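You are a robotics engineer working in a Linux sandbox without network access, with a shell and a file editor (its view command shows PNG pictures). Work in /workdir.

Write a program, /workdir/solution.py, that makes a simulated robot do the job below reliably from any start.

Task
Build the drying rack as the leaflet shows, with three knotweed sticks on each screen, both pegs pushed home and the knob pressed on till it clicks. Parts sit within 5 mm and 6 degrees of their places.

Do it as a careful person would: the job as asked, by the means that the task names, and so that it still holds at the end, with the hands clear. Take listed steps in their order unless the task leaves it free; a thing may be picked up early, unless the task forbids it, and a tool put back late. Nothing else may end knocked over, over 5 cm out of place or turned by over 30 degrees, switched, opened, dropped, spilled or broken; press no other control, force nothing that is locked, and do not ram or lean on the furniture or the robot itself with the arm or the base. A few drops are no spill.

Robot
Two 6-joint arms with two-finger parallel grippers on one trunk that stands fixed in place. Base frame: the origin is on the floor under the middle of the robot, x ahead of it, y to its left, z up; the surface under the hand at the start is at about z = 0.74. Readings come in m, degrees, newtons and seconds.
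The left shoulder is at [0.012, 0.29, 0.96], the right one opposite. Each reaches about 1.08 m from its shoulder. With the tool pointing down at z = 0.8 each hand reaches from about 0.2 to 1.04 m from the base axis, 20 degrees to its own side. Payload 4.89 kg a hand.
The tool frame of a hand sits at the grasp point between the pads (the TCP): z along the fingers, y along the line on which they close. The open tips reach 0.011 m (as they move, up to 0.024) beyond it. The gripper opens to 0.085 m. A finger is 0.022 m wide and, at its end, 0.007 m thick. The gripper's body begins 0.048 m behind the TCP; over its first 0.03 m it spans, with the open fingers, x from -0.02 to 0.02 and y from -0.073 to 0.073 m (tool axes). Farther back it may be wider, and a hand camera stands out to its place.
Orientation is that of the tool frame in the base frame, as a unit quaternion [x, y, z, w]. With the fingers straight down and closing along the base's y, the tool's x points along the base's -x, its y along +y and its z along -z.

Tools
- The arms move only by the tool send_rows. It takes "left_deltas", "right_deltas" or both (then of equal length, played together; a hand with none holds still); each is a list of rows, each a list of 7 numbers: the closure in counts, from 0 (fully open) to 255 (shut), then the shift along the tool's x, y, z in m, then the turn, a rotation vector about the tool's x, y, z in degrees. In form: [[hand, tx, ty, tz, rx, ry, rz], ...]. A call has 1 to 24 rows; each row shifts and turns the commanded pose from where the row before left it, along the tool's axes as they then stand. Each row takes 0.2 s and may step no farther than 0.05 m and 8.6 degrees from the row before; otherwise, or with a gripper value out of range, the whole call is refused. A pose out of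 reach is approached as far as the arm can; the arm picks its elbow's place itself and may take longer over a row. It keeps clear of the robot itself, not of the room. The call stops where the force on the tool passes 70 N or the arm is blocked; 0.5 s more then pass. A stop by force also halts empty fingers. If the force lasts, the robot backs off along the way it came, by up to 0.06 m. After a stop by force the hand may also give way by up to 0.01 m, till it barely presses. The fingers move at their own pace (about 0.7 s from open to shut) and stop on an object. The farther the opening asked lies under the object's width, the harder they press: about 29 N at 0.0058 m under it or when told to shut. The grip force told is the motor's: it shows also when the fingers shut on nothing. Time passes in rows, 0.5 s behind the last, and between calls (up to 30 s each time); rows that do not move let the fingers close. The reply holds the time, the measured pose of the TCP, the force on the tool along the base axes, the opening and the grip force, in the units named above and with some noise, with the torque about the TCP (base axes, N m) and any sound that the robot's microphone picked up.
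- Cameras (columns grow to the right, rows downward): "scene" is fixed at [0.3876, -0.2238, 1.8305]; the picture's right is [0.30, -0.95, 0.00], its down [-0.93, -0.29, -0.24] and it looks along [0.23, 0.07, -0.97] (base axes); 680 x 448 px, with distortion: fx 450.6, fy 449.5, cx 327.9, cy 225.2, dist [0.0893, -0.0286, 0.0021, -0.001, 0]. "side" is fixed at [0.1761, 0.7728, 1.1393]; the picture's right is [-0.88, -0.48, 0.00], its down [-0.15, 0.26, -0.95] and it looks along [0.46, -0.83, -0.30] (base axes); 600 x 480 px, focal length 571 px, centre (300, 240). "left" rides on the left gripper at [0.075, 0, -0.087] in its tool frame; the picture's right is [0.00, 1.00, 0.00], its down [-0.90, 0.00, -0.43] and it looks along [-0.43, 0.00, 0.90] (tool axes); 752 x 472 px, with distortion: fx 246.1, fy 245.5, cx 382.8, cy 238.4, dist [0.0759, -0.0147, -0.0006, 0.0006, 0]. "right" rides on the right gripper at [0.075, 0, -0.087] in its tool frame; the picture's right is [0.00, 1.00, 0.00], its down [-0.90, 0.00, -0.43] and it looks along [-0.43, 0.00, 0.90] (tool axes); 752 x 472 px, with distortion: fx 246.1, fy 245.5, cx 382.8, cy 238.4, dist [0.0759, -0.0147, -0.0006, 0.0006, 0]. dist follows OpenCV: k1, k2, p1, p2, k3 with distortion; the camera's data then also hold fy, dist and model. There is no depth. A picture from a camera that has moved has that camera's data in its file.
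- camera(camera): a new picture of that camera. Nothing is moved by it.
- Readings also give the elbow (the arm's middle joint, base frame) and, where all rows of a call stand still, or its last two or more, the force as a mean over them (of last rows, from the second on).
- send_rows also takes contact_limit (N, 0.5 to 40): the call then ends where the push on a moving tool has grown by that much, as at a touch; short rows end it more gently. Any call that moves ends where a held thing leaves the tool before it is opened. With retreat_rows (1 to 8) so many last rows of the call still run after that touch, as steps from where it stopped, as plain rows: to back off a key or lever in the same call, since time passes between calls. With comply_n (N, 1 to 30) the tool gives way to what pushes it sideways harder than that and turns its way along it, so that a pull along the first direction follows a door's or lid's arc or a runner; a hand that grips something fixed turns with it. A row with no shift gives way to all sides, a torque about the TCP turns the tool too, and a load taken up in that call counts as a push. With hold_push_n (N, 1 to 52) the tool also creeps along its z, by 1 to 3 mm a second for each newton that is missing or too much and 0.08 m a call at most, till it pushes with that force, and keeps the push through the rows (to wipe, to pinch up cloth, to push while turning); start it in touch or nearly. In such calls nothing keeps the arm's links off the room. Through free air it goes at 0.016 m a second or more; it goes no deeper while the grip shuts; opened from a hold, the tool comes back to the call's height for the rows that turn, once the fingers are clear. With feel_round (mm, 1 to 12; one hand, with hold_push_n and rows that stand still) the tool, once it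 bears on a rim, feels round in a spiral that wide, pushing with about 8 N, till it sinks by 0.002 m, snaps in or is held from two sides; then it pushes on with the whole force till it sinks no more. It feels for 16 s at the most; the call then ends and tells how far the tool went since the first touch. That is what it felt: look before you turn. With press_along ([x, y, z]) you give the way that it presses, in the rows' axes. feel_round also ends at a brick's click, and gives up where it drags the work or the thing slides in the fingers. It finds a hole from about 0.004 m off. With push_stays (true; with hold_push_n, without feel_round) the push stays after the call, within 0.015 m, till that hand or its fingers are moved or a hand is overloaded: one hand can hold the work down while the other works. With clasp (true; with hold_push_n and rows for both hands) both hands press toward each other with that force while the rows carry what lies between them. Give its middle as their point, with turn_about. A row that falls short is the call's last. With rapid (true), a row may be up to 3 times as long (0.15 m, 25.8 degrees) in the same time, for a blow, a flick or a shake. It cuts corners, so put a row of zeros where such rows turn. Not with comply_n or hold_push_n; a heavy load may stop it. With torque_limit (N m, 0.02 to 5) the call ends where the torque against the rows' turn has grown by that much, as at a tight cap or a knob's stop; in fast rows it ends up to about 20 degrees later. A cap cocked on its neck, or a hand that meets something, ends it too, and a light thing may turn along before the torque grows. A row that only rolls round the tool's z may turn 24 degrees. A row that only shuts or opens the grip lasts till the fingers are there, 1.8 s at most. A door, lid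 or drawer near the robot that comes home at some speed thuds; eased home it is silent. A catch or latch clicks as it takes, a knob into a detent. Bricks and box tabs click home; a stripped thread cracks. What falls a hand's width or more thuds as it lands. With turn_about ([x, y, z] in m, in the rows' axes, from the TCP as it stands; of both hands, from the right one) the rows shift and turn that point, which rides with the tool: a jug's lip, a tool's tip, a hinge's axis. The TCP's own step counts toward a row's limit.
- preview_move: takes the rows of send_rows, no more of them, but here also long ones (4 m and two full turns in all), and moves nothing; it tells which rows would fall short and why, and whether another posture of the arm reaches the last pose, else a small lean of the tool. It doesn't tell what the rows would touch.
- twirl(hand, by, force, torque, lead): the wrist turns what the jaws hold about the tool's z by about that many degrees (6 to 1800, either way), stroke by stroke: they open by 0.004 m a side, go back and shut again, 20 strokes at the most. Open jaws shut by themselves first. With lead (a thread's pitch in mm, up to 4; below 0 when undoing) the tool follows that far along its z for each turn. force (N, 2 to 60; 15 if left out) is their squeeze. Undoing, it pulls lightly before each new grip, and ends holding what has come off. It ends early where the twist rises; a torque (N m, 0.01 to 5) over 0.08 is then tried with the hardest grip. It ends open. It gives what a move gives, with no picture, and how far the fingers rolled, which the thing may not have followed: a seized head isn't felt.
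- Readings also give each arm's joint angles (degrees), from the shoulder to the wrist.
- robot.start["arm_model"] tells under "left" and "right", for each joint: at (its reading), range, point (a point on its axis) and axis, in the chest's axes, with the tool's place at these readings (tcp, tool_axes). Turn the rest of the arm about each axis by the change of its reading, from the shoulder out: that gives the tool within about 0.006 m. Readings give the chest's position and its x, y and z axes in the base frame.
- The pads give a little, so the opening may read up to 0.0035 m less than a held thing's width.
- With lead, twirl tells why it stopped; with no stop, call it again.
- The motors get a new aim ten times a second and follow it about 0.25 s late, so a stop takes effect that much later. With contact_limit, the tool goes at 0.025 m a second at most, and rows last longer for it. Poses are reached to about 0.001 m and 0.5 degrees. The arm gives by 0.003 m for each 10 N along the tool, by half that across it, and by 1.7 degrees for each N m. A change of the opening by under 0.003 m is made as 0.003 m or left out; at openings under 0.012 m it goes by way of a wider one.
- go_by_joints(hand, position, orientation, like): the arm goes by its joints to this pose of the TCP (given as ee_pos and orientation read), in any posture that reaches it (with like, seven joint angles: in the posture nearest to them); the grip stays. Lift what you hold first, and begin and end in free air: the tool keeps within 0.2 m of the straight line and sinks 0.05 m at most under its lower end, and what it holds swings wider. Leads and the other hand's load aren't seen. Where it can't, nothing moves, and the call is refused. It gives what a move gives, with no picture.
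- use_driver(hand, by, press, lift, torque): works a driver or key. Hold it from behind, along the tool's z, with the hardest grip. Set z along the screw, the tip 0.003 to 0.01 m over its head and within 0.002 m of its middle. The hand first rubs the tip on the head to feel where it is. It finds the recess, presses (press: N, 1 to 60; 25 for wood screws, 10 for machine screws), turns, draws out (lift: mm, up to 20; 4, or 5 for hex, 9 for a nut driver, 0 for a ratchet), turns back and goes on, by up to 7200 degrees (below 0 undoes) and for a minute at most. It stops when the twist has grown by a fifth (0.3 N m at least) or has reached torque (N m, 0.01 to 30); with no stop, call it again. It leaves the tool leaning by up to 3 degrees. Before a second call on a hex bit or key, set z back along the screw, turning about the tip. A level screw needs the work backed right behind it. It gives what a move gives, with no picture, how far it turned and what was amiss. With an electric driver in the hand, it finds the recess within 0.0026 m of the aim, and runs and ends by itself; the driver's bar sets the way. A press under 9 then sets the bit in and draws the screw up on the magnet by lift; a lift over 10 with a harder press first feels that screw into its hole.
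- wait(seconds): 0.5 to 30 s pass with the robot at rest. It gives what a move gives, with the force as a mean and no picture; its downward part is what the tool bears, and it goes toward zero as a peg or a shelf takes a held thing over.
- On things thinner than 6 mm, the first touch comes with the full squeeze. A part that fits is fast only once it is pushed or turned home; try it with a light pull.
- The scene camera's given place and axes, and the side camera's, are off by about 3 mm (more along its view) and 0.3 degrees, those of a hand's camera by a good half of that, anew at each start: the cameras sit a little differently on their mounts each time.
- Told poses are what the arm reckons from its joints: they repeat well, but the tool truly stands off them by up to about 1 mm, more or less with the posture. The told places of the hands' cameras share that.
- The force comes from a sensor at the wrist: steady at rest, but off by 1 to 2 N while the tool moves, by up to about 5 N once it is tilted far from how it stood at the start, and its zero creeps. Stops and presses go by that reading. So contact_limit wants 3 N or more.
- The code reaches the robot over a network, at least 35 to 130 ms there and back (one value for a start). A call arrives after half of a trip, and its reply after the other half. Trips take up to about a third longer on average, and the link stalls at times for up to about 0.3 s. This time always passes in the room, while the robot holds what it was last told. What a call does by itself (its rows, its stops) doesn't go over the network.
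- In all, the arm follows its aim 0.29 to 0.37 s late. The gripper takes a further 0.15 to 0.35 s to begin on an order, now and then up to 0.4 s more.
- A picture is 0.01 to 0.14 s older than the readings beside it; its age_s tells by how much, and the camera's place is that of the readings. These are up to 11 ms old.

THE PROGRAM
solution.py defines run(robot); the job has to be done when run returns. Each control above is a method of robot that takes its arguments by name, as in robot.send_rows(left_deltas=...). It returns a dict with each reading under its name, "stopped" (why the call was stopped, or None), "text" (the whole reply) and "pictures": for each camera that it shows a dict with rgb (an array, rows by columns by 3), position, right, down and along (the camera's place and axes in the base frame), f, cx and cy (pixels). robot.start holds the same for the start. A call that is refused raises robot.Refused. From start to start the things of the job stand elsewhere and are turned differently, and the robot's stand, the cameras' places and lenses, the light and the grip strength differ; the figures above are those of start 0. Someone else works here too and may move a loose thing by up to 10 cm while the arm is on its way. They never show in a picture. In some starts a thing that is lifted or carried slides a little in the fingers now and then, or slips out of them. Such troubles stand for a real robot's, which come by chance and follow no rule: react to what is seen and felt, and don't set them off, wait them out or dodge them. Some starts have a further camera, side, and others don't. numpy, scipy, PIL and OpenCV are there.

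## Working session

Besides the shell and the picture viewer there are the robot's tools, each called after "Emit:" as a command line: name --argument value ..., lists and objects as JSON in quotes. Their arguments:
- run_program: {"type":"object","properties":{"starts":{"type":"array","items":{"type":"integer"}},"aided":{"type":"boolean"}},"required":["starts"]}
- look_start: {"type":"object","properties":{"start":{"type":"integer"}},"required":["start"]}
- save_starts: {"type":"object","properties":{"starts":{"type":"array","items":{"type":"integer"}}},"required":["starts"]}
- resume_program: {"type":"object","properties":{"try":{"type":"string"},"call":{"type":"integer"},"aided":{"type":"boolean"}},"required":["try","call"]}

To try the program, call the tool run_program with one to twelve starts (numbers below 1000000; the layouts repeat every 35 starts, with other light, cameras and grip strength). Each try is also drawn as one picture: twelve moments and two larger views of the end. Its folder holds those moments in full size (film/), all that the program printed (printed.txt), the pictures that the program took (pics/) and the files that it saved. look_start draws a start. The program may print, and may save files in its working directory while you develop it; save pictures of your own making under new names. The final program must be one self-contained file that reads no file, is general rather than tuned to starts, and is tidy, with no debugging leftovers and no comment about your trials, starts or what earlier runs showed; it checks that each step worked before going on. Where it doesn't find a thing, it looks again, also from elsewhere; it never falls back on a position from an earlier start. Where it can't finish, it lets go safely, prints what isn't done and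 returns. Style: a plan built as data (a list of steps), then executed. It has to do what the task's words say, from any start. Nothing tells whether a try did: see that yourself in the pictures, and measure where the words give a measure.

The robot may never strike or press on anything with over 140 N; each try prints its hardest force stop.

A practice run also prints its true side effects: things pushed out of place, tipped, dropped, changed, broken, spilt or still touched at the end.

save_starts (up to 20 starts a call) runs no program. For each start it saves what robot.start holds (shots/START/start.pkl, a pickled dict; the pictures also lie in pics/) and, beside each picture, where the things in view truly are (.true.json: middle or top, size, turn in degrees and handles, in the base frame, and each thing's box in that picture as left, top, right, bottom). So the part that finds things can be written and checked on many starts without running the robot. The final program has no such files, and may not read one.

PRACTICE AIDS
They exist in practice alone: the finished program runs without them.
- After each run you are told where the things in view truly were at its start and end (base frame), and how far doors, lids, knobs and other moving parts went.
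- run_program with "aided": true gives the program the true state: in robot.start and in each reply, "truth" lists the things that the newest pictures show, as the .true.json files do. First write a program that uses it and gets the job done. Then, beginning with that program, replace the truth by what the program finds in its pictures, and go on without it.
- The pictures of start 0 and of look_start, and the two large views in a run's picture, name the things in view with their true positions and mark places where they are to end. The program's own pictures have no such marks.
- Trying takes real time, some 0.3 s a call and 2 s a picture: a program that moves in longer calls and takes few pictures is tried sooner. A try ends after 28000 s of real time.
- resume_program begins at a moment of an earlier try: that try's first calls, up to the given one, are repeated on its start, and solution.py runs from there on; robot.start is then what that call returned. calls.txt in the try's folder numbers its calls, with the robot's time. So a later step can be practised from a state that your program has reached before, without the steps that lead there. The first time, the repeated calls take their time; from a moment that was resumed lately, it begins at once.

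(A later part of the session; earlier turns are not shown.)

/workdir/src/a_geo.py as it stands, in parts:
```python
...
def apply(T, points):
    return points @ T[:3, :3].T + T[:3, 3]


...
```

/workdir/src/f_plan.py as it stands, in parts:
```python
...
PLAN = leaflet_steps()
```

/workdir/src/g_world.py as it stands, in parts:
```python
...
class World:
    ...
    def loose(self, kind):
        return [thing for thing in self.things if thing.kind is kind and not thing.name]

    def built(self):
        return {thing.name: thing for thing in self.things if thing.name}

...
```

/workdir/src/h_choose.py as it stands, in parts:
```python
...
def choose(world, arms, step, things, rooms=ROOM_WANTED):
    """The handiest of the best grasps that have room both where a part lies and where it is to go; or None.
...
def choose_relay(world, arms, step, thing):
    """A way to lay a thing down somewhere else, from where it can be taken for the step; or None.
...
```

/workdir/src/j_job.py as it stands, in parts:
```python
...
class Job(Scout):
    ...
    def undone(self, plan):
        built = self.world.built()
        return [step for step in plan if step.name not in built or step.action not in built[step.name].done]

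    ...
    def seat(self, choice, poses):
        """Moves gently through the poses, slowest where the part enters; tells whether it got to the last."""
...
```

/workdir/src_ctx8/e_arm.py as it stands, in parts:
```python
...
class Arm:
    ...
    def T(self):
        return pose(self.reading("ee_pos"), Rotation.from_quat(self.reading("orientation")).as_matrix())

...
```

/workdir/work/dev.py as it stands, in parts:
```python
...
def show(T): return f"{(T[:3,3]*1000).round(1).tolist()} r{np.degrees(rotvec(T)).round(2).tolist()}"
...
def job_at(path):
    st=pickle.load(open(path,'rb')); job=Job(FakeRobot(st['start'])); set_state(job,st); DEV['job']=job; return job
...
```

View /workdir/work/m.png

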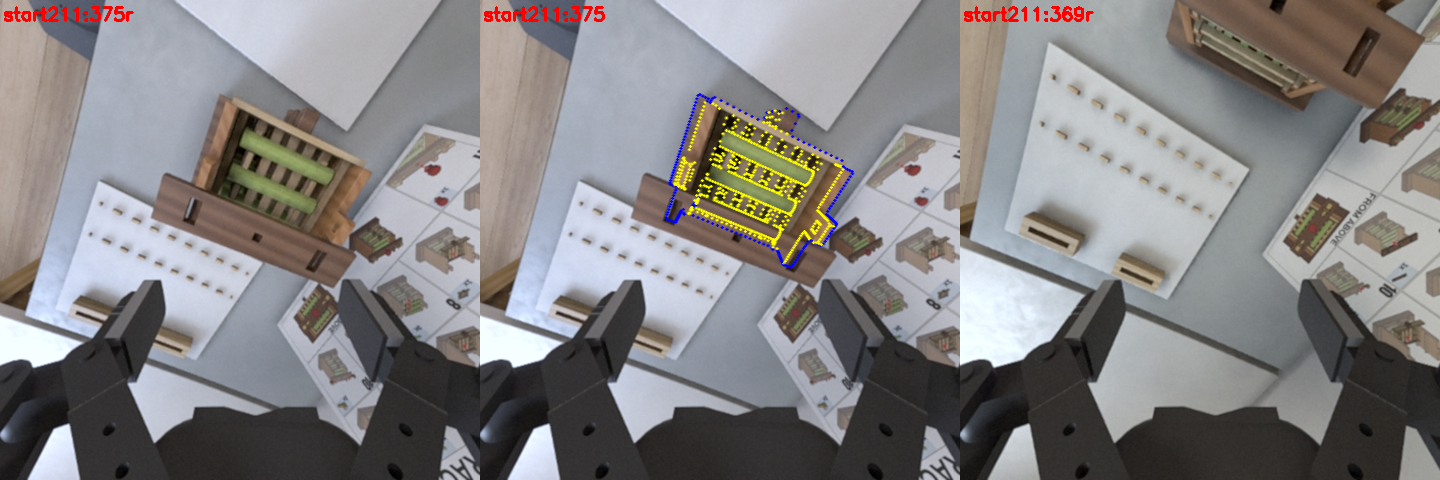

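```bash
cd /workdir && cat > work/x8.py <<'E'
exec(open('/workdir/work/dev.py').read())
note=lambda *a:print(*a) if a[0] in('choice','relay') else None
for run,c,name in (('029_start215',498,'second peg'),('029_start222',535,'second peg')):
    job=job_at(f'/workdir/runs/{run}/state_{c}.pkl'); w=job.world
    step=job.undone(PLAN)[0]; print(run,step)
    for th in w.loose(peg_kind):
        print(show(th.T), 'up',th.T[2,:3].round(2), 'rack-frame', (apply(inv(w.built()['base'].T),th.middle)*1000).round())
        t=time.process_time(); ch=choose(w,job.arms,step,[th]); print('direct',bool(ch),'%.0f'%(time.process_time()-t))
        t=time.process_time(); note0=note; note=lambda *a:None; ch=choose_relay(w,job.arms,step,th); note=note0; print('relay',ch and (ch.grasp,ch.step.place[:3,3],ch.seat[2,:3]),'%.0f'%(time.process_time()-t))
E
time python work/x8.py 2>&1 | cut -c1-250; grep -n "SETBACK\|DROP" runs/029_start215/log.txt runs/029_start222/log.txt | cut -c1-170 | head -30
```

```text
029_start215 fit the second peg
[692.4, 61.0, 749.2] r[10.72, 14.29, -109.16] up [-0.25 -0.08  0.96] rack-frame [-117.    9.  -20.]
direct False 5
relay (Grasp(tips=(-7.6, 0, 5.5), camera=180, lean=42, width=13, depth=0.0, roll=0.0), array([0.726, 0.343, 0.749]), array([0., 0., 1.])) 4
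029_start222 fit the second peg
[787.8, 82.5, 755.5] r[83.38, -40.19, -40.2] up [-0.  1. -0.] rack-frame [-142.  -19.  -17.]
direct False 3
relay (Grasp(tips=(-7.6, -0.7377784234176441, 4.9), camera=0, lean=-20, width=17.5, depth=0.0, roll=-90), array([0.824, 0.341, 0.749]), array([0., 1., 0.])) 58
runs/029_start215/log.txt:1:[0] DROPS [('fit the first peg', ('near', 0.5712391042134092)), ('fit the second side', ('lift', 0.509592178947589)), ('fit the knob', ('trave
runs/029_start215/log.txt:98:[53] DROP fit the second side lift 0.51 [659.0, -449.0, 976.0] 
runs/029_start215/log.txt:100:[54] SETBACK fit the second side the side has slipped out of the fingers
runs/029_start215/log.txt:626:[281] SETBACK fit the top screen the screen has slipped out of the fingers
runs/029_start215/log.txt:940:[426] DROP fit the first peg near 0.57 [682.0, 43.0, 959.0] thud
runs/029_start215/log.txt:942:[427] SETBACK fit the first peg the peg has slipped out of the fingers
runs/029_start215/log.txt:1084:[498] SETBACK fit the second peg no peg can be taken and set in
runs/029_start215/log.txt:1158:[535] SETBACK fit the second peg no peg can be taken and set in
runs/029_start215/log.txt:1228:[568] SETBACK fit the second peg no peg can be taken and set in
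runs/029_start215/log.txt:1299:[602] SETBACK fit the second peg no peg can be taken and set in
runs/029_start215/log.txt:1369:[635] SETBACK fit the second peg no peg can be taken and set in
runs/029_start215/log.txt:1439:[668] SETBACK fit the second peg no peg can be taken and set in
runs/029_start215/log.txt:1510:[702] SETBACK fit the second peg no peg can be taken and set in
runs/029_start215/log.txt:1580:[735] SETBACK fit the second peg no peg can be taken and set in
runs/029_start215/log.txt:1650:[768] SETBACK fit the second peg no peg can be taken and set in
runs/029_start215/log.txt:1721:[802] SETBACK fit the second peg no peg can be taken and set in
runs/029_start222/log.txt:1:[0] DROPS [('fit the knob', ('travel', 0.17202080588602703)), ('fit the first peg', ('near', 0.5998601469090507)), ('fit the rail', ('travel',
runs/029_start222/log.txt:329:[154] SETBACK fit the middle screen the screen has slipped out of the fingers
runs/029_start222/log.txt:790:[358] DROP fit the rail travel 0.6 [783.0, -237.0, 1012.0] thud
runs/029_start222/log.txt:792:[359] SETBACK fit the rail the rail has slipped out of the fingers
runs/029_start222/log.txt:917:[432] DROP fit the first peg near 0.6 [809.0, 41.0, 959.0] thud
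runs/029_start222/log.txt:919:[433] SETBACK fit the first peg the peg has slipped out of the fingers
runs/029_start222/log.txt:967:[475] SETBACK fit the first peg the peg was not gripped
runs/029_start222/log.txt:1056:[522] SETBACK fit the second peg the peg was not gripped
runs/029_start222/log.txt:1068:[527] SETBACK fit the second peg the fingers have no room at the peg
runs/029_start222/log.txt:1112:[535] SETBACK fit the second peg no peg can be taken and set in
runs/029_start222/log.txt:1181:[566] SETBACK fit the second peg no peg can be taken and set in
runs/029_start222/log.txt:1252:[600] SETBACK fit the second peg no peg can be taken and set in
runs/029_start222/log.txt:1323:[634] SETBACK fit the second peg no peg can be taken and set in
runs/029_start222/log.txt:1390:[663] SETBACK fit the second peg no peg can be taken and set in
real	0m55.518s
user	1m10.703s
sys	0m0.069s
```

```bash
cd /workdir && cat work/build.py && python work/build.py && cat work/dev.json
```

```text
import sys,glob,json,re
final='final' in sys.argv
out=''
for f in sorted(glob.glob('/workdir/src/*.py')):
    if final and 'z_dev' in f: continue
    s=open(f).read()
    if final: s=''.join(l for l in s.splitlines(True) if not l.rstrip().endswith('# dev'))
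    out+=s
compile(out,'solution.py','exec')
open('/workdir/solution.py','w').write(out)
json.dump(dict(a.split('=',1) for a in sys.argv[1:] if '=' in a),open('/workdir/work/dev.json','w'))
print('built',len(out.splitlines()),'lines', 'final' if final else 'dev')
built 2312 lines dev
{}
```

Emit:
run_program --starts '[300,301,302,303,304,305,306,307,308,309,310,311]'

```text
start 300: the program ran to its end; ended at 837 s after 480 calls; force stops 0; side effects: none; picture: runs/030_start300/film.png
truly, at the start (base frame, m): drying rack base middle [0.674, -0.158, 0.756], turned -100.0 degrees; rack side middle [0.528, -0.548, 0.848], turned -91.0 degrees; rack side middle [0.678, -0.542, 0.848], turned 89.0 degrees; top rail middle [0.605, -0.47, 0.755], turned -1.0 degrees; peeled knotweed stick middle [0.432, -0.194, 0.748], turned -100.0 degrees; peeled knotweed stick middle [0.513, -0.358, 0.757], turned -91.0 degrees; peeled knotweed stick middle [0.544, -0.359, 0.757], turned -91.0 degrees; peeled knotweed stick middle [0.569, -0.23, 0.748], turned -87.0 degrees; peeled knotweed stick middle [0.494, -0.105, 0.748], turned -74.0 degrees; peeled knotweed stick middle [0.637, -0.361, 0.757], turned -91.0 degrees; peeled knotweed stick middle [0.668, -0.361, 0.757], turned -91.0 degrees; peeled knotweed stick middle [0.699, -0.362, 0.757], turned -91.0 degrees; peeled knotweed stick middle [0.778, -0.423, 0.754], turned 155.0 degrees; slatted screen middle [0.537, 0.049, 0.76], turned -90.0 degrees; slatted screen middle [0.684, 0.05, 0.76], turned -90.0 degrees; slatted screen middle [0.683, 0.203, 0.76], turned -90.0 degrees
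truly, at the end (base frame, m): drying rack base middle [0.674, -0.159, 0.756], turned -100.0 degrees; rack side middle [0.685, -0.098, 0.846], turned -100.0 degrees; rack side middle [0.664, -0.22, 0.846], turned 80.0 degrees; top rail middle [0.674, -0.159, 0.92], turned 80.0 degrees; peeled knotweed stick middle [0.675, -0.158, 0.8], turned -100.0 degrees; peeled knotweed stick middle [0.708, -0.165, 0.884], turned -100.0 degrees; peeled knotweed stick middle [0.675, -0.159, 0.884], turned -100.0 degrees; peeled knotweed stick middle [0.708, -0.164, 0.8], turned -100.0 degrees; peeled knotweed stick middle [0.642, -0.152, 0.8], turned -100.0 degrees; peeled knotweed stick middle [0.641, -0.153, 0.884], turned -100.0 degrees; peeled knotweed stick middle [0.709, -0.164, 0.842], turned -100.0 degrees; peeled knotweed stick middle [0.674, -0.158, 0.842], turned -100.0 degrees; peeled knotweed stick middle [0.641, -0.154, 0.842], turned 80.0 degrees; slatted screen middle [0.663, -0.156, 0.841], turned -100.0 degrees; slatted screen middle [0.662, -0.157, 0.799], turned -100.0 degrees; slatted screen middle [0.663, -0.157, 0.883], turned -100.0 degrees
fit the second side: the side has slipped out of the fingers
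The drying rack is built.

start 301: the program ran to its end; ended at 680 s after 403 calls; force stops 0; side effects: none; picture: runs/030_start301/film.png
truly, at the start (base frame, m): drying rack base middle [0.717, -0.177, 0.756], turned 177.0 degrees; rack side middle [0.585, -0.544, 0.848], turned -90.0 degrees; rack side middle [0.735, -0.536, 0.848], turned 90.0 degrees; top rail middle [0.702, -0.454, 0.755], turned 178.0 degrees; peeled knotweed stick middle [0.69, -0.605, 0.748], turned 6.0 degrees; peeled knotweed stick middle [0.566, -0.355, 0.757], turned -90.0 degrees; peeled knotweed stick middle [0.597, -0.355, 0.757], turned -90.0 degrees; peeled knotweed stick middle [0.628, -0.355, 0.757], turned -90.0 degrees; peeled knotweed stick middle [0.659, -0.355, 0.757], turned -90.0 degrees; peeled knotweed stick middle [0.69, -0.355, 0.757], turned -90.0 degrees; peeled knotweed stick middle [0.721, -0.355, 0.757], turned -90.0 degrees; peeled knotweed stick middle [0.832, -0.322, 0.748], turned 90.0 degrees; peeled knotweed stick middle [0.783, -0.355, 0.757], turned -90.0 degrees; slatted screen middle [0.585, 0.029, 0.76], turned -94.0 degrees; slatted screen middle [0.738, -0.005, 0.76], turned -89.0 degrees; slatted screen middle [0.798, 0.173, 0.76], turned 174.0 degrees
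truly, at the end (base frame, m): drying rack base middle [0.713, -0.178, 0.756], turned 177.0 degrees; rack side middle [0.65, -0.175, 0.869], turned -3.0 degrees; rack side middle [0.779, -0.182, 0.847], turned 177.0 degrees; top rail middle [0.721, -0.179, 0.932], turned 177.0 degrees; peeled knotweed stick middle [0.708, -0.143, 0.814], turned -4.0 degrees; peeled knotweed stick middle [0.722, -0.213, 0.894], turned 177.0 degrees; peeled knotweed stick middle [0.724, -0.179, 0.894], turned -3.0 degrees; peeled knotweed stick middle [0.725, -0.145, 0.894], turned 177.0 degrees; peeled knotweed stick middle [0.705, -0.211, 0.813], turned 176.0 degrees; peeled knotweed stick middle [0.706, -0.177, 0.813], turned -4.0 degrees; peeled knotweed stick middle [0.708, -0.211, 0.793], turned 177.0 degrees; peeled knotweed stick middle [0.711, -0.178, 0.793], turned 177.0 degrees; peeled knotweed stick middle [0.712, -0.144, 0.793], turned -3.0 degrees; slatted screen middle [0.721, -0.166, 0.894], turned 177.0 degrees; slatted screen middle [0.71, -0.165, 0.792], turned 177.0 degrees; slatted screen middle [0.71, -0.165, 0.813], turned 176.0 degrees
fit the second peg: the peg has met something
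fit the second peg: the peg sits badly in the fingers
fit the second peg: the peg cannot be put down
fit the second peg: the peg cannot be put down
fit the second peg: the peg cannot be put down
fit the second peg: the peg cannot be put down
fit the second peg: the peg cannot be put down
fit the second peg: the peg cannot be put down
fit the second peg: the peg cannot be put down
fit the second peg: the peg cannot be put down
the peg cannot be put down
the peg cannot be put down
Not done: fit the second peg; push home the second peg; fit the knob; press on the knob

start 302: the program ran to its end; ended at 1876 s after 1310 calls; force stops 0; side effects: none; picture: runs/030_start302/film.png
truly, at the start (base frame, m): drying rack base middle [0.664, -0.088, 0.756], turned -14.0 degrees; rack side middle [0.526, -0.496, 0.848], turned -91.0 degrees; rack side middle [0.676, -0.49, 0.848], turned 89.0 degrees; top rail middle [0.602, -0.418, 0.755], turned -1.0 degrees; peeled knotweed stick middle [0.475, -0.048, 0.748], turned 144.0 degrees; peeled knotweed stick middle [0.5, -0.213, 0.748], turned 19.0 degrees; peeled knotweed stick middle [0.541, -0.307, 0.757], turned -91.0 degrees; peeled knotweed stick middle [0.572, -0.307, 0.757], turned -91.0 degrees; peeled knotweed stick middle [0.603, -0.308, 0.757], turned -91.0 degrees; peeled knotweed stick middle [0.634, -0.308, 0.757], turned -91.0 degrees; peeled knotweed stick middle [0.665, -0.309, 0.757], turned -91.0 degrees; peeled knotweed stick middle [0.696, -0.309, 0.757], turned -91.0 degrees; peeled knotweed stick middle [0.798, -0.316, 0.748], turned -86.0 degrees; slatted screen middle [0.506, 0.103, 0.76], turned 26.0 degrees; slatted screen middle [0.686, 0.081, 0.76], turned 88.0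 degrees; slatted screen middle [0.68, 0.253, 0.76], turned -90.0 degrees
truly, at the end (base frame, m): drying rack base middle [0.664, -0.088, 0.756], turned -14.0 degrees; rack side middle [0.605, -0.074, 0.846], turned -14.0 degrees; rack side middle [0.725, -0.104, 0.846], turned 166.0 degrees; top rail middle [0.665, -0.089, 0.92], turned -14.0 degrees; peeled knotweed stick middle [0.673, -0.056, 0.8], turned 166.0 degrees; peeled knotweed stick middle [0.665, -0.089, 0.8], turned -14.0 degrees; peeled knotweed stick middle [0.673, -0.055, 0.842], turned -14.0 degrees; peeled knotweed stick middle [0.655, -0.123, 0.884], turned -14.0 degrees; peeled knotweed stick middle [0.664, -0.09, 0.884], turned -14.0 degrees; peeled knotweed stick middle [0.672, -0.057, 0.884], turned -14.0 degrees; peeled knotweed stick middle [0.658, -0.122, 0.842], turned -14.0 degrees; peeled knotweed stick middle [0.666, -0.09, 0.842], turned -13.0 degrees; peeled knotweed stick middle [0.656, -0.123, 0.8], turned -14.0 degrees; slatted screen middle [0.667, -0.077, 0.883], turned 166.0 degrees; slatted screen middle [0.668, -0.078, 0.799], turned 166.0 degrees; slatted screen middle [0.667, -0.077, 0.841], turned 166.0 degrees
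fit the rail: the rail has slipped out of the fingers
fit the knob: the knob does not go in
fit the knob: the knob does not go in
fit the knob: the knob does not go in
fit the knob: the knob does not go in
fit the knob: the knob does not go in
fit the knob: the knob does not go in
fit the knob: the knob does not go in
fit the knob: the knob does not go in
fit the knob: the knob does not go in
fit the knob: the knob does not go in
Not done: fit the knob; press on the knob

start 303: the program ran to its end; ended at 742 s after 435 calls; force stops 0; side effects: none; picture: runs/030_start303/film.png
truly, at the start (base frame, m): drying rack base middle [0.686, -0.097, 0.756], turned -89.0 degrees; rack side middle [0.535, -0.494, 0.848], turned -90.0 degrees; rack side middle [0.685, -0.486, 0.848], turned 90.0 degrees; top rail middle [0.61, -0.415, 0.755], turned 0.0 degrees; peeled knotweed stick middle [0.581, -0.581, 0.748], turned 129.0 degrees; peeled knotweed stick middle [0.516, -0.305, 0.757], turned -90.0 degrees; peeled knotweed stick middle [0.547, -0.305, 0.757], turned -90.0 degrees; peeled knotweed stick middle [0.578, -0.305, 0.757], turned -90.0 degrees; peeled knotweed stick middle [0.537, -0.211, 0.748], turned 8.0 degrees; peeled knotweed stick middle [0.64, -0.305, 0.757], turned -90.0 degrees; peeled knotweed stick middle [0.671, -0.305, 0.757], turned -90.0 degrees; peeled knotweed stick middle [0.781, -0.202, 0.748], turned 91.0 degrees; peeled knotweed stick middle [0.733, -0.305, 0.757], turned -90.0 degrees; slatted screen middle [0.546, 0.098, 0.76], turned -87.0 degrees; slatted screen middle [0.693, 0.106, 0.76], turned -87.0 degrees; slatted screen middle [0.685, 0.259, 0.76], turned -87.0 degrees
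truly, at the end (base frame, m): drying rack base middle [0.686, -0.097, 0.756], turned -89.0 degrees; rack side middle [0.685, -0.035, 0.846], turned -89.0 degrees; rack side middle [0.688, -0.159, 0.846], turned 91.0 degrees; top rail middle [0.687, -0.097, 0.92], turned 91.0 degrees; peeled knotweed stick middle [0.721, -0.097, 0.842], turned 91.0 degrees; peeled knotweed stick middle [0.652, -0.099, 0.884], turned -89.0 degrees; peeled knotweed stick middle [0.721, -0.097, 0.884], turned -89.0 degrees; peeled knotweed stick middle [0.686, -0.096, 0.884], turned -89.0 degrees; peeled knotweed stick middle [0.72, -0.097, 0.8], turned 91.0 degrees; peeled knotweed stick middle [0.686, -0.098, 0.842], turned -89.0 degrees; peeled knotweed stick middle [0.653, -0.098, 0.842], turned -89.0 degrees; peeled knotweed stick middle [0.686, -0.097, 0.8], turned 91.0 degrees; peeled knotweed stick middle [0.653, -0.098, 0.8], turned -89.0 degrees; slatted screen middle [0.675, -0.097, 0.841], turned -89.0 degrees; slatted screen middle [0.675, -0.097, 0.799], turned -89.0 degrees; slatted screen middle [0.675, -0.097, 0.883], turned -89.0 degrees
fit the first peg: the peg is not in its place
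The drying rack is built.

start 304: the program ran to its end; ended at 723 s after 419 calls; force stops 0; side effects: none; picture: runs/030_start304/film.png
truly, at the start (base frame, m): drying rack base middle [0.731, -0.156, 0.756], turned -89.0 degrees; rack side middle [0.585, -0.544, 0.848], turned -90.0 degrees; rack side middle [0.735, -0.536, 0.848], turned 90.0 degrees; top rail middle [0.66, -0.465, 0.755], turned 0.0 degrees; peeled knotweed stick middle [0.489, -0.296, 0.748], turned 92.0 degrees; peeled knotweed stick middle [0.566, -0.355, 0.757], turned -90.0 degrees; peeled knotweed stick middle [0.597, -0.355, 0.757], turned -90.0 degrees; peeled knotweed stick middle [0.628, -0.355, 0.757], turned -90.0 degrees; peeled knotweed stick middle [0.659, -0.355, 0.757], turned -90.0 degrees; peeled knotweed stick middle [0.69, -0.355, 0.757], turned -90.0 degrees; peeled knotweed stick middle [0.598, -0.23, 0.748], turned -97.0 degrees; peeled knotweed stick middle [0.832, -0.397, 0.748], turned -101.0 degrees; peeled knotweed stick middle [0.783, -0.355, 0.757], turned -90.0 degrees; slatted screen middle [0.562, 0.008, 0.76], turned 109.0 degrees; slatted screen middle [0.734, 0.044, 0.76], turned -90.0 degrees; slatted screen middle [0.769, 0.203, 0.76], turned 89.0 degrees
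truly, at the end (base frame, m): drying rack base middle [0.731, -0.156, 0.756], turned -88.0 degrees; rack side middle [0.73, -0.094, 0.846], turned -89.0 degrees; rack side middle [0.733, -0.218, 0.846], turned 92.0 degrees; top rail middle [0.732, -0.156, 0.92], turned 91.0 degrees; peeled knotweed stick middle [0.766, -0.155, 0.842], turned 91.0 degrees; peeled knotweed stick middle [0.732, -0.157, 0.884], turned -88.0 degrees; peeled knotweed stick middle [0.697, -0.157, 0.884], turned -88.0 degrees; peeled knotweed stick middle [0.731, -0.156, 0.842], turned -89.0 degrees; peeled knotweed stick middle [0.699, -0.158, 0.842], turned -88.0 degrees; peeled knotweed stick middle [0.766, -0.155, 0.8], turned -88.0 degrees; peeled knotweed stick middle [0.697, -0.156, 0.8], turned -88.0 degrees; peeled knotweed stick middle [0.766, -0.154, 0.884], turned -88.0 degrees; peeled knotweed stick middle [0.732, -0.155, 0.8], turned -88.0 degrees; slatted screen middle [0.72, -0.156, 0.841], turned -88.0 degrees; slatted screen middle [0.72, -0.157, 0.799], turned -88.0 degrees; slatted screen middle [0.72, -0.157, 0.883], turned -88.0 degrees
The drying rack is built.

start 305: the program ran to its end; ended at 803 s after 498 calls; force stops 0; side effects: none; picture: runs/030_start305/film.png
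truly, at the start (base frame, m): drying rack base middle [0.734, -0.098, 0.756], turned -3.0 degrees; rack side middle [0.585, -0.494, 0.848], turned -90.0 degrees; rack side middle [0.735, -0.486, 0.848], turned 90.0 degrees; top rail middle [0.66, -0.415, 0.755], turned 0.0 degrees; peeled knotweed stick middle [0.535, -0.305, 0.757], turned -90.0 degrees; peeled knotweed stick middle [0.601, -0.195, 0.748], turned 0.0 degrees; peeled knotweed stick middle [0.597, -0.305, 0.757], turned -90.0 degrees; peeled knotweed stick middle [0.628, -0.305, 0.757], turned -90.0 degrees; peeled knotweed stick middle [0.659, -0.305, 0.757], turned -90.0 degrees; peeled knotweed stick middle [0.69, -0.305, 0.757], turned -90.0 degrees; peeled knotweed stick middle [0.721, -0.305, 0.757], turned -90.0 degrees; peeled knotweed stick middle [0.752, -0.305, 0.757], turned -90.0 degrees; peeled knotweed stick middle [0.863, -0.358, 0.748], turned 90.0 degrees; slatted screen middle [0.552, 0.112, 0.76], turned -81.0 degrees; slatted screen middle [0.726, 0.081, 0.76], turned 9.0 degrees; slatted screen middle [0.73, 0.253, 0.76], turned -90.0 degrees
truly, at the end (base frame, m): drying rack base middle [0.734, -0.098, 0.756], turned -3.0 degrees; rack side middle [0.672, -0.094, 0.846], turned -3.0 degrees; rack side middle [0.795, -0.102, 0.846], turned 177.0 degrees; top rail middle [0.734, -0.099, 0.92], turned -3.0 degrees; peeled knotweed stick middle [0.734, -0.098, 0.8], turned 177.0 degrees; peeled knotweed stick middle [0.736, -0.065, 0.8], turned -4.0 degrees; peeled knotweed stick middle [0.733, -0.098, 0.884], turned -3.0 degrees; peeled knotweed stick middle [0.735, -0.063, 0.884], turned -3.0 degrees; peeled knotweed stick middle [0.731, -0.131, 0.842], turned -3.0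 degrees; peeled knotweed stick middle [0.733, -0.098, 0.842], turned -3.0 degrees; peeled knotweed stick middle [0.735, -0.064, 0.842], turned -4.0 degrees; peeled knotweed stick middle [0.732, -0.132, 0.8], turned -3.0 degrees; peeled knotweed stick middle [0.732, -0.132, 0.884], turned 176.0 degrees; slatted screen middle [0.735, -0.086, 0.799], turned 176.0 degrees; slatted screen middle [0.734, -0.086, 0.883], turned 177.0 degrees; slatted screen middle [0.734, -0.086, 0.841], turned 177.0 degrees
fit the knob: the knob sits badly in the fingers
fit the knob: the knob sits badly in the fingers
The drying rack is built.

start 306: the program ran to its end; ended at 276 s after 128 calls; force stops 0; side effects: none; picture: runs/030_start306/film.png
truly, at the start (base frame, m): drying rack base middle [0.591, -0.21, 0.756], turned -93.0 degrees; rack side middle [0.416, -0.603, 0.848], turned -90.0 degrees; rack side middle [0.566, -0.596, 0.848], turned 90.0 degrees; top rail middle [0.492, -0.524, 0.755], turned 0.0 degrees; peeled knotweed stick middle [0.351, -0.159, 0.748], turned 56.0 degrees; peeled knotweed stick middle [0.398, -0.414, 0.757], turned -90.0 degrees; peeled knotweed stick middle [0.429, -0.414, 0.757], turned -90.0 degrees; peeled knotweed stick middle [0.46, -0.414, 0.757], turned -90.0 degrees; peeled knotweed stick middle [0.416, -0.319, 0.748], turned 3.0 degrees; peeled knotweed stick middle [0.458, -0.284, 0.748], turned -179.0 degrees; peeled knotweed stick middle [0.553, -0.415, 0.757], turned -90.0 degrees; peeled knotweed stick middle [0.584, -0.415, 0.757], turned -90.0 degrees; peeled knotweed stick middle [0.704, -0.449, 0.748], turned 87.0 degrees; slatted screen middle [0.403, -0.007, 0.76], turned -75.0 degrees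; slatted screen middle [0.58, 0.0, 0.76], turned -90.0 degrees; slatted screen middle [0.58, 0.153, 0.76], turned -90.0 degrees
truly, at the end (base frame, m): drying rack base middle [0.591, -0.21, 0.756], turned -93.0 degrees; rack side middle [0.587, -0.319, 0.781], turned -94.0 degrees; rack side middle [0.596, -0.14, 0.846], turned 87.0 degrees; top rail middle [0.492, -0.524, 0.755], turned 0.0 degrees; peeled knotweed stick middle [0.351, -0.159, 0.748], turned 56.0 degrees; peeled knotweed stick middle [0.398, -0.413, 0.757], turned -90.0 degrees; peeled knotweed stick middle [0.429, -0.414, 0.757], turned -90.0 degrees; peeled knotweed stick middle [0.46, -0.414, 0.757], turned -90.0 degrees; peeled knotweed stick middle [0.416, -0.319, 0.748], turned 3.0 degrees; peeled knotweed stick middle [0.458, -0.284, 0.748], turned -179.0 degrees; peeled knotweed stick middle [0.553, -0.414, 0.757], turned -90.0 degrees; peeled knotweed stick middle [0.584, -0.414, 0.757], turned -90.0 degrees; peeled knotweed stick middle [0.704, -0.449, 0.748], turned 87.0 degrees; slatted screen middle [0.403, -0.007, 0.76], turned -75.0 degrees; slatted screen middle [0.58, -0.209, 0.792], turned -92.0 degrees; slatted screen middle [0.58, 0.153, 0.76], turned -90.0 degrees
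fit the bottom screen: the screen is not in its place
fit the bottom screen: no free way was found
fit the bottom screen: no free way was found
fit the bottom screen: no free way was found
fit the bottom screen: no free way was found
fit the bottom screen: no free way was found
fit the bottom screen: no free way was found
fit the bottom screen: no free way was found
fit the bottom screen: no free way was found
fit the bottom screen: no free way was found
no free way was found
no free way was found
Not done: fit the bottom screen; fit the front stick of the bottom screen; fit the middle stick of the bottom screen; fit the back stick of the bottom screen; fit the middle screen; fit the front stick of the middle screen; fit the middle stick of the middle screen; fit the back stick of the middle screen; fit the top screen; fit the front stick of the top screen; fit the middle stick of the top screen; fit the back stick of the top screen; fit the rail; fit the first peg; push home the first peg; fit the second peg; push home the second peg; fit the knob; press on the knob

start 307: the program ran to its end; ended at 795 s after 468 calls; force stops 0; side effects: none; picture: runs/030_start307/film.png
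truly, at the start (base frame, m): drying rack base middle [0.755, -0.105, 0.756], turned -92.0 degrees; rack side middle [0.578, -0.501, 0.848], turned -90.0 degrees; rack side middle [0.728, -0.494, 0.848], turned 90.0 degrees; top rail middle [0.653, -0.422, 0.755], turned 0.0 degrees; peeled knotweed stick middle [0.53, -0.312, 0.757], turned -90.0 degrees; peeled knotweed stick middle [0.561, -0.312, 0.757], turned -90.0 degrees; peeled knotweed stick middle [0.592, -0.312, 0.757], turned -90.0 degrees; peeled knotweed stick middle [0.623, -0.312, 0.757], turned -90.0 degrees; peeled knotweed stick middle [0.832, -0.276, 0.748], turned 87.0 degrees; peeled knotweed stick middle [0.703, -0.258, 0.757], turned -174.0 degrees; peeled knotweed stick middle [0.85, -0.377, 0.753], turned 15.0 degrees; peeled knotweed stick middle [0.62, -0.182, 0.748], turned -149.0 degrees; peeled knotweed stick middle [0.778, -0.313, 0.757], turned -90.0 degrees; slatted screen middle [0.572, 0.046, 0.76], turned 13.0 degrees; slatted screen middle [0.736, 0.102, 0.76], turned -90.0 degrees; slatted screen middle [0.735, 0.255, 0.76], turned -90.0 degrees
truly, at the end (base frame, m): drying rack base middle [0.755, -0.105, 0.756], turned -92.0 degrees; rack side middle [0.758, -0.043, 0.846], turned -92.0 degrees; rack side middle [0.753, -0.166, 0.846], turned 88.0 degrees; top rail middle [0.756, -0.105, 0.92], turned 88.0 degrees; peeled knotweed stick middle [0.79, -0.107, 0.884], turned -92.0 degrees; peeled knotweed stick middle [0.756, -0.104, 0.884], turned -92.0 degrees; peeled knotweed stick middle [0.722, -0.104, 0.884], turned -92.0 degrees; peeled knotweed stick middle [0.789, -0.107, 0.8], turned -92.0 degrees; peeled knotweed stick middle [0.722, -0.105, 0.8], turned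 88.0 degrees; peeled knotweed stick middle [0.79, -0.107, 0.842], turned -92.0 degrees; peeled knotweed stick middle [0.755, -0.105, 0.842], turned 87.0 degrees; peeled knotweed stick middle [0.721, -0.103, 0.842], turned -92.0 degrees; peeled knotweed stick middle [0.756, -0.106, 0.8], turned -92.0 degrees; slatted screen middle [0.744, -0.104, 0.841], turned -92.0 degrees; slatted screen middle [0.744, -0.104, 0.799], turned -92.0 degrees; slatted screen middle [0.743, -0.104, 0.883], turned -92.0 degrees
fit the second peg: stopped on the way (out of reach)
The drying rack is built.

start 308: the program ran to its end; ended at 767 s after 460 calls; force stops 0; side effects: none; picture: runs/030_start308/film.png
truly, at the start (base frame, m): drying rack base middle [0.635, -0.11, 0.756], turned -90.0 degrees; rack side middle [0.485, -0.494, 0.848], turned -90.0 degrees; rack side middle [0.635, -0.486, 0.848], turned 90.0 degrees; top rail middle [0.519, -0.429, 0.755], turned 2.0 degrees; peeled knotweed stick middle [0.635, -0.56, 0.748], turned -19.0 degrees; peeled knotweed stick middle [0.466, -0.305, 0.757], turned -90.0 degrees; peeled knotweed stick middle [0.497, -0.305, 0.757], turned -90.0 degrees; peeled knotweed stick middle [0.528, -0.305, 0.757], turned -90.0 degrees; peeled knotweed stick middle [0.559, -0.305, 0.757], turned -90.0 degrees; peeled knotweed stick middle [0.727, -0.294, 0.748], turned -99.0 degrees; peeled knotweed stick middle [0.508, -0.205, 0.748], turned 16.0 degrees; peeled knotweed stick middle [0.652, -0.305, 0.757], turned -90.0 degrees; peeled knotweed stick middle [0.728, -0.394, 0.754], turned -159.0 degrees; slatted screen middle [0.45, 0.033, 0.76], turned 69.0 degrees; slatted screen middle [0.67, 0.076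, 0.76], turned -3.0 degrees; slatted screen middle [0.626, 0.235, 0.76], turned -91.0 degrees
truly, at the end (base frame, m): drying rack base middle [0.679, -0.107, 0.756], turned -93.0 degrees; rack side middle [0.682, -0.045, 0.846], turned -93.0 degrees; rack side middle [0.676, -0.168, 0.846], turned 87.0 degrees; top rail middle [0.68, -0.107, 0.92], turned 87.0 degrees; peeled knotweed stick middle [0.713, -0.108, 0.884], turned 87.0 degrees; peeled knotweed stick middle [0.646, -0.105, 0.884], turned -93.0 degrees; peeled knotweed stick middle [0.714, -0.108, 0.842], turned -93.0 degrees; peeled knotweed stick middle [0.646, -0.104, 0.8], turned -93.0 degrees; peeled knotweed stick middle [0.68, -0.107, 0.842], turned -93.0 degrees; peeled knotweed stick middle [0.713, -0.108, 0.8], turned -93.0 degrees; peeled knotweed stick middle [0.645, -0.105, 0.842], turned 87.0 degrees; peeled knotweed stick middle [0.68, -0.107, 0.8], turned -93.0 degrees; peeled knotweed stick middle [0.68, -0.107, 0.884], turned -93.0 degrees; slatted screen middle [0.667, -0.107, 0.883], turned -93.0 degrees; slatted screen middle [0.668, -0.106, 0.841], turned -93.0 degrees; slatted screen middle [0.667, -0.106, 0.799], turned -93.0 degrees
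The drying rack is built.

start 309: the program ran to its end; ended at 677 s after 417 calls; force stops 0; side effects: none; picture: runs/030_start309/film.png
truly, at the start (base frame, m): drying rack base middle [0.685, -0.11, 0.756], turned -90.0 degrees; rack side middle [0.52, -0.505, 0.848], turned -92.0 degrees; rack side middle [0.67, -0.502, 0.848], turned 88.0 degrees; top rail middle [0.597, -0.428, 0.755], turned -2.0 degrees; peeled knotweed stick middle [0.476, -0.315, 0.757], turned -92.0 degrees; peeled knotweed stick middle [0.507, -0.316, 0.757], turned -92.0 degrees; peeled knotweed stick middle [0.538, -0.317, 0.757], turned -92.0 degrees; peeled knotweed stick middle [0.569, -0.318, 0.757], turned -92.0 degrees; peeled knotweed stick middle [0.546, -0.187, 0.748], turned -43.0 degrees; peeled knotweed stick middle [0.747, -0.347, 0.757], turned 94.0 degrees; peeled knotweed stick middle [0.662, -0.32, 0.757], turned -92.0 degrees; peeled knotweed stick middle [0.802, -0.1, 0.748], turned -86.0 degrees; peeled knotweed stick middle [0.496, -0.105, 0.748], turned 11.0 degrees; slatted screen middle [0.509, 0.078, 0.76], turned 76.0 degrees; slatted screen middle [0.684, 0.11, 0.76], turned -89.0 degrees; slatted screen middle [0.682, 0.263, 0.76], turned -89.0 degrees
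truly, at the end (base frame, m): drying rack base middle [0.685, -0.11, 0.756], turned -90.0 degrees; rack side middle [0.686, -0.048, 0.846], turned -90.0 degrees; rack side middle [0.686, -0.172, 0.846], turned 90.0 degrees; top rail middle [0.686, -0.11, 0.92], turned 90.0 degrees; peeled knotweed stick middle [0.686, -0.11, 0.842], turned -90.0 degrees; peeled knotweed stick middle [0.651, -0.11, 0.842], turned -90.0 degrees; peeled knotweed stick middle [0.72, -0.109, 0.884], turned -90.0 degrees; peeled knotweed stick middle [0.685, -0.11, 0.884], turned -90.0 degrees; peeled knotweed stick middle [0.653, -0.11, 0.8], turned -90.0 degrees; peeled knotweed stick middle [0.72, -0.11, 0.842], turned 90.0 degrees; peeled knotweed stick middle [0.719, -0.11, 0.8], turned -90.0 degrees; peeled knotweed stick middle [0.687, -0.109, 0.8], turned -90.0 degrees; peeled knotweed stick middle [0.652, -0.11, 0.884], turned -90.0 degrees; slatted screen middle [0.674, -0.11, 0.883], turned -90.0 degrees; slatted screen middle [0.674, -0.11, 0.799], turned -90.0 degrees; slatted screen middle [0.674, -0.11, 0.841], turned -90.0 degrees
The drying rack is built.

start 310: the program ran to its end; ended at 866 s after 550 calls; force stops 0; side effects: none; picture: runs/030_start310/film.png
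truly, at the start (base frame, m): drying rack base middle [0.735, -0.06, 0.756], turned -90.0 degrees; rack side middle [0.585, -0.444, 0.848], turned -90.0 degrees; rack side middle [0.735, -0.436, 0.848], turned 90.0 degrees; top rail middle [0.66, -0.365, 0.755], turned 0.0 degrees; peeled knotweed stick middle [0.554, -0.15, 0.753], turned -65.0 degrees; peeled knotweed stick middle [0.566, -0.255, 0.757], turned -90.0 degrees; peeled knotweed stick middle [0.597, -0.255, 0.757], turned -90.0 degrees; peeled knotweed stick middle [0.628, -0.255, 0.757], turned -90.0 degrees; peeled knotweed stick middle [0.659, -0.255, 0.757], turned -90.0 degrees; peeled knotweed stick middle [0.837, -0.151, 0.748], turned -91.0 degrees; peeled knotweed stick middle [0.863, -0.334, 0.748], turned -94.0 degrees; peeled knotweed stick middle [0.864, 0.018, 0.748], turned 87.0 degrees; peeled knotweed stick middle [0.783, -0.255, 0.757], turned -90.0 degrees; slatted screen middle [0.553, 0.135, 0.76], turned 134.0 degrees; slatted screen middle [0.734, 0.148, 0.76], turned -90.0 degrees; slatted screen middle [0.735, 0.301, 0.76], turned -90.0 degrees
truly, at the end (base frame, m): drying rack base middle [0.735, -0.06, 0.756], turned -90.0 degrees; rack side middle [0.736, 0.002, 0.846], turned -90.0 degrees; rack side middle [0.736, -0.122, 0.846], turned 90.0 degrees; top rail middle [0.601, -0.397, 0.755], turned -1.0 degrees; peeled knotweed stick middle [0.701, -0.06, 0.8], turned -90.0 degrees; peeled knotweed stick middle [0.702, -0.06, 0.884], turned -90.0 degrees; peeled knotweed stick middle [0.702, -0.061, 0.842], turned -90.0 degrees; peeled knotweed stick middle [0.771, -0.06, 0.884], turned -90.0 degrees; peeled knotweed stick middle [0.737, -0.06, 0.884], turned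 -90.0 degrees; peeled knotweed stick middle [0.771, -0.061, 0.842], turned -90.0 degrees; peeled knotweed stick middle [0.771, -0.06, 0.8], turned -90.0 degrees; peeled knotweed stick middle [0.736, -0.061, 0.842], turned 90.0 degrees; peeled knotweed stick middle [0.737, -0.059, 0.8], turned -90.0 degrees; slatted screen middle [0.724, -0.06, 0.883], turned -90.0 degrees; slatted screen middle [0.724, -0.06, 0.799], turned -90.0 degrees; slatted screen middle [0.724, -0.06, 0.841], turned -90.0 degrees
fit the rail: the fingers met something on their way
fit the rail: the fingers have no room at the rail
fit the rail: no rail can be taken and set in
fit the rail: no rail can be taken and set in
fit the rail: no rail can be taken and set in
fit the rail: no rail can be taken and set in
fit the rail: no rail can be taken and set in
fit the rail: no rail can be taken and set in
fit the rail: no rail can be taken and set in
fit the rail: no rail can be taken and set in
Not done: fit the rail; fit the first peg; push home the first peg; fit the second peg; push home the second peg; fit the knob; press on the knob

start 311: the program ran to its end; ended at 841 s after 480 calls; force stops 0; side effects: none; picture: runs/030_start311/film.png
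truly, at the start (base frame, m): drying rack base middle [0.635, -0.21, 0.756], turned -90.0 degrees; rack side middle [0.485, -0.594, 0.848], turned -90.0 degrees; rack side middle [0.635, -0.586, 0.848], turned 90.0 degrees; top rail middle [0.56, -0.515, 0.755], turned 0.0 degrees; peeled knotweed stick middle [0.381, -0.274, 0.748], turned -78.0 degrees; peeled knotweed stick middle [0.467, -0.405, 0.757], turned -90.0 degrees; peeled knotweed stick middle [0.498, -0.405, 0.757], turned -90.0 degrees; peeled knotweed stick middle [0.529, -0.405, 0.757], turned -90.0 degrees; peeled knotweed stick middle [0.726, -0.187, 0.748], turned 91.0 degrees; peeled knotweed stick middle [0.478, -0.292, 0.748], turned -167.0 degrees; peeled knotweed stick middle [0.622, -0.405, 0.757], turned -90.0 degrees; peeled knotweed stick middle [0.653, -0.405, 0.757], turned -90.0 degrees; peeled knotweed stick middle [0.749, -0.487, 0.748], turned 86.0 degrees; slatted screen middle [0.468, -0.007, 0.76], turned -108.0 degrees; slatted screen middle [0.636, -0.007, 0.76], turned -94.0 degrees; slatted screen middle [0.623, 0.157, 0.76], turned 172.0 degrees
truly, at the end (base frame, m): drying rack base middle [0.635, -0.21, 0.756], turned -90.0 degrees; rack side middle [0.636, -0.148, 0.846], turned -90.0 degrees; rack side middle [0.636, -0.271, 0.846], turned 90.0 degrees; top rail middle [0.635, -0.209, 0.92], turned 90.0 degrees; peeled knotweed stick middle [0.602, -0.209, 0.842], turned -90.0 degrees; peeled knotweed stick middle [0.636, -0.209, 0.884], turned -90.0 degrees; peeled knotweed stick middle [0.602, -0.211, 0.884], turned -90.0 degrees; peeled knotweed stick middle [0.669, -0.209, 0.842], turned -90.0 degrees; peeled knotweed stick middle [0.602, -0.21, 0.8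], turned -90.0 degrees; peeled knotweed stick middle [0.67, -0.209, 0.884], turned -90.0 degrees; peeled knotweed stick middle [0.67, -0.209, 0.8], turned -90.0 degrees; peeled knotweed stick middle [0.636, -0.21, 0.8], turned -90.0 degrees; peeled knotweed stick middle [0.636, -0.21, 0.842], turned 89.0 degrees; slatted screen middle [0.624, -0.209, 0.841], turned -90.0 degrees; slatted screen middle [0.624, -0.209, 0.799], turned -90.0 degrees; slatted screen middle [0.624, -0.209, 0.883], turned -90.0 degrees
fit the first peg: the peg has met something
The drying rack is built.
```

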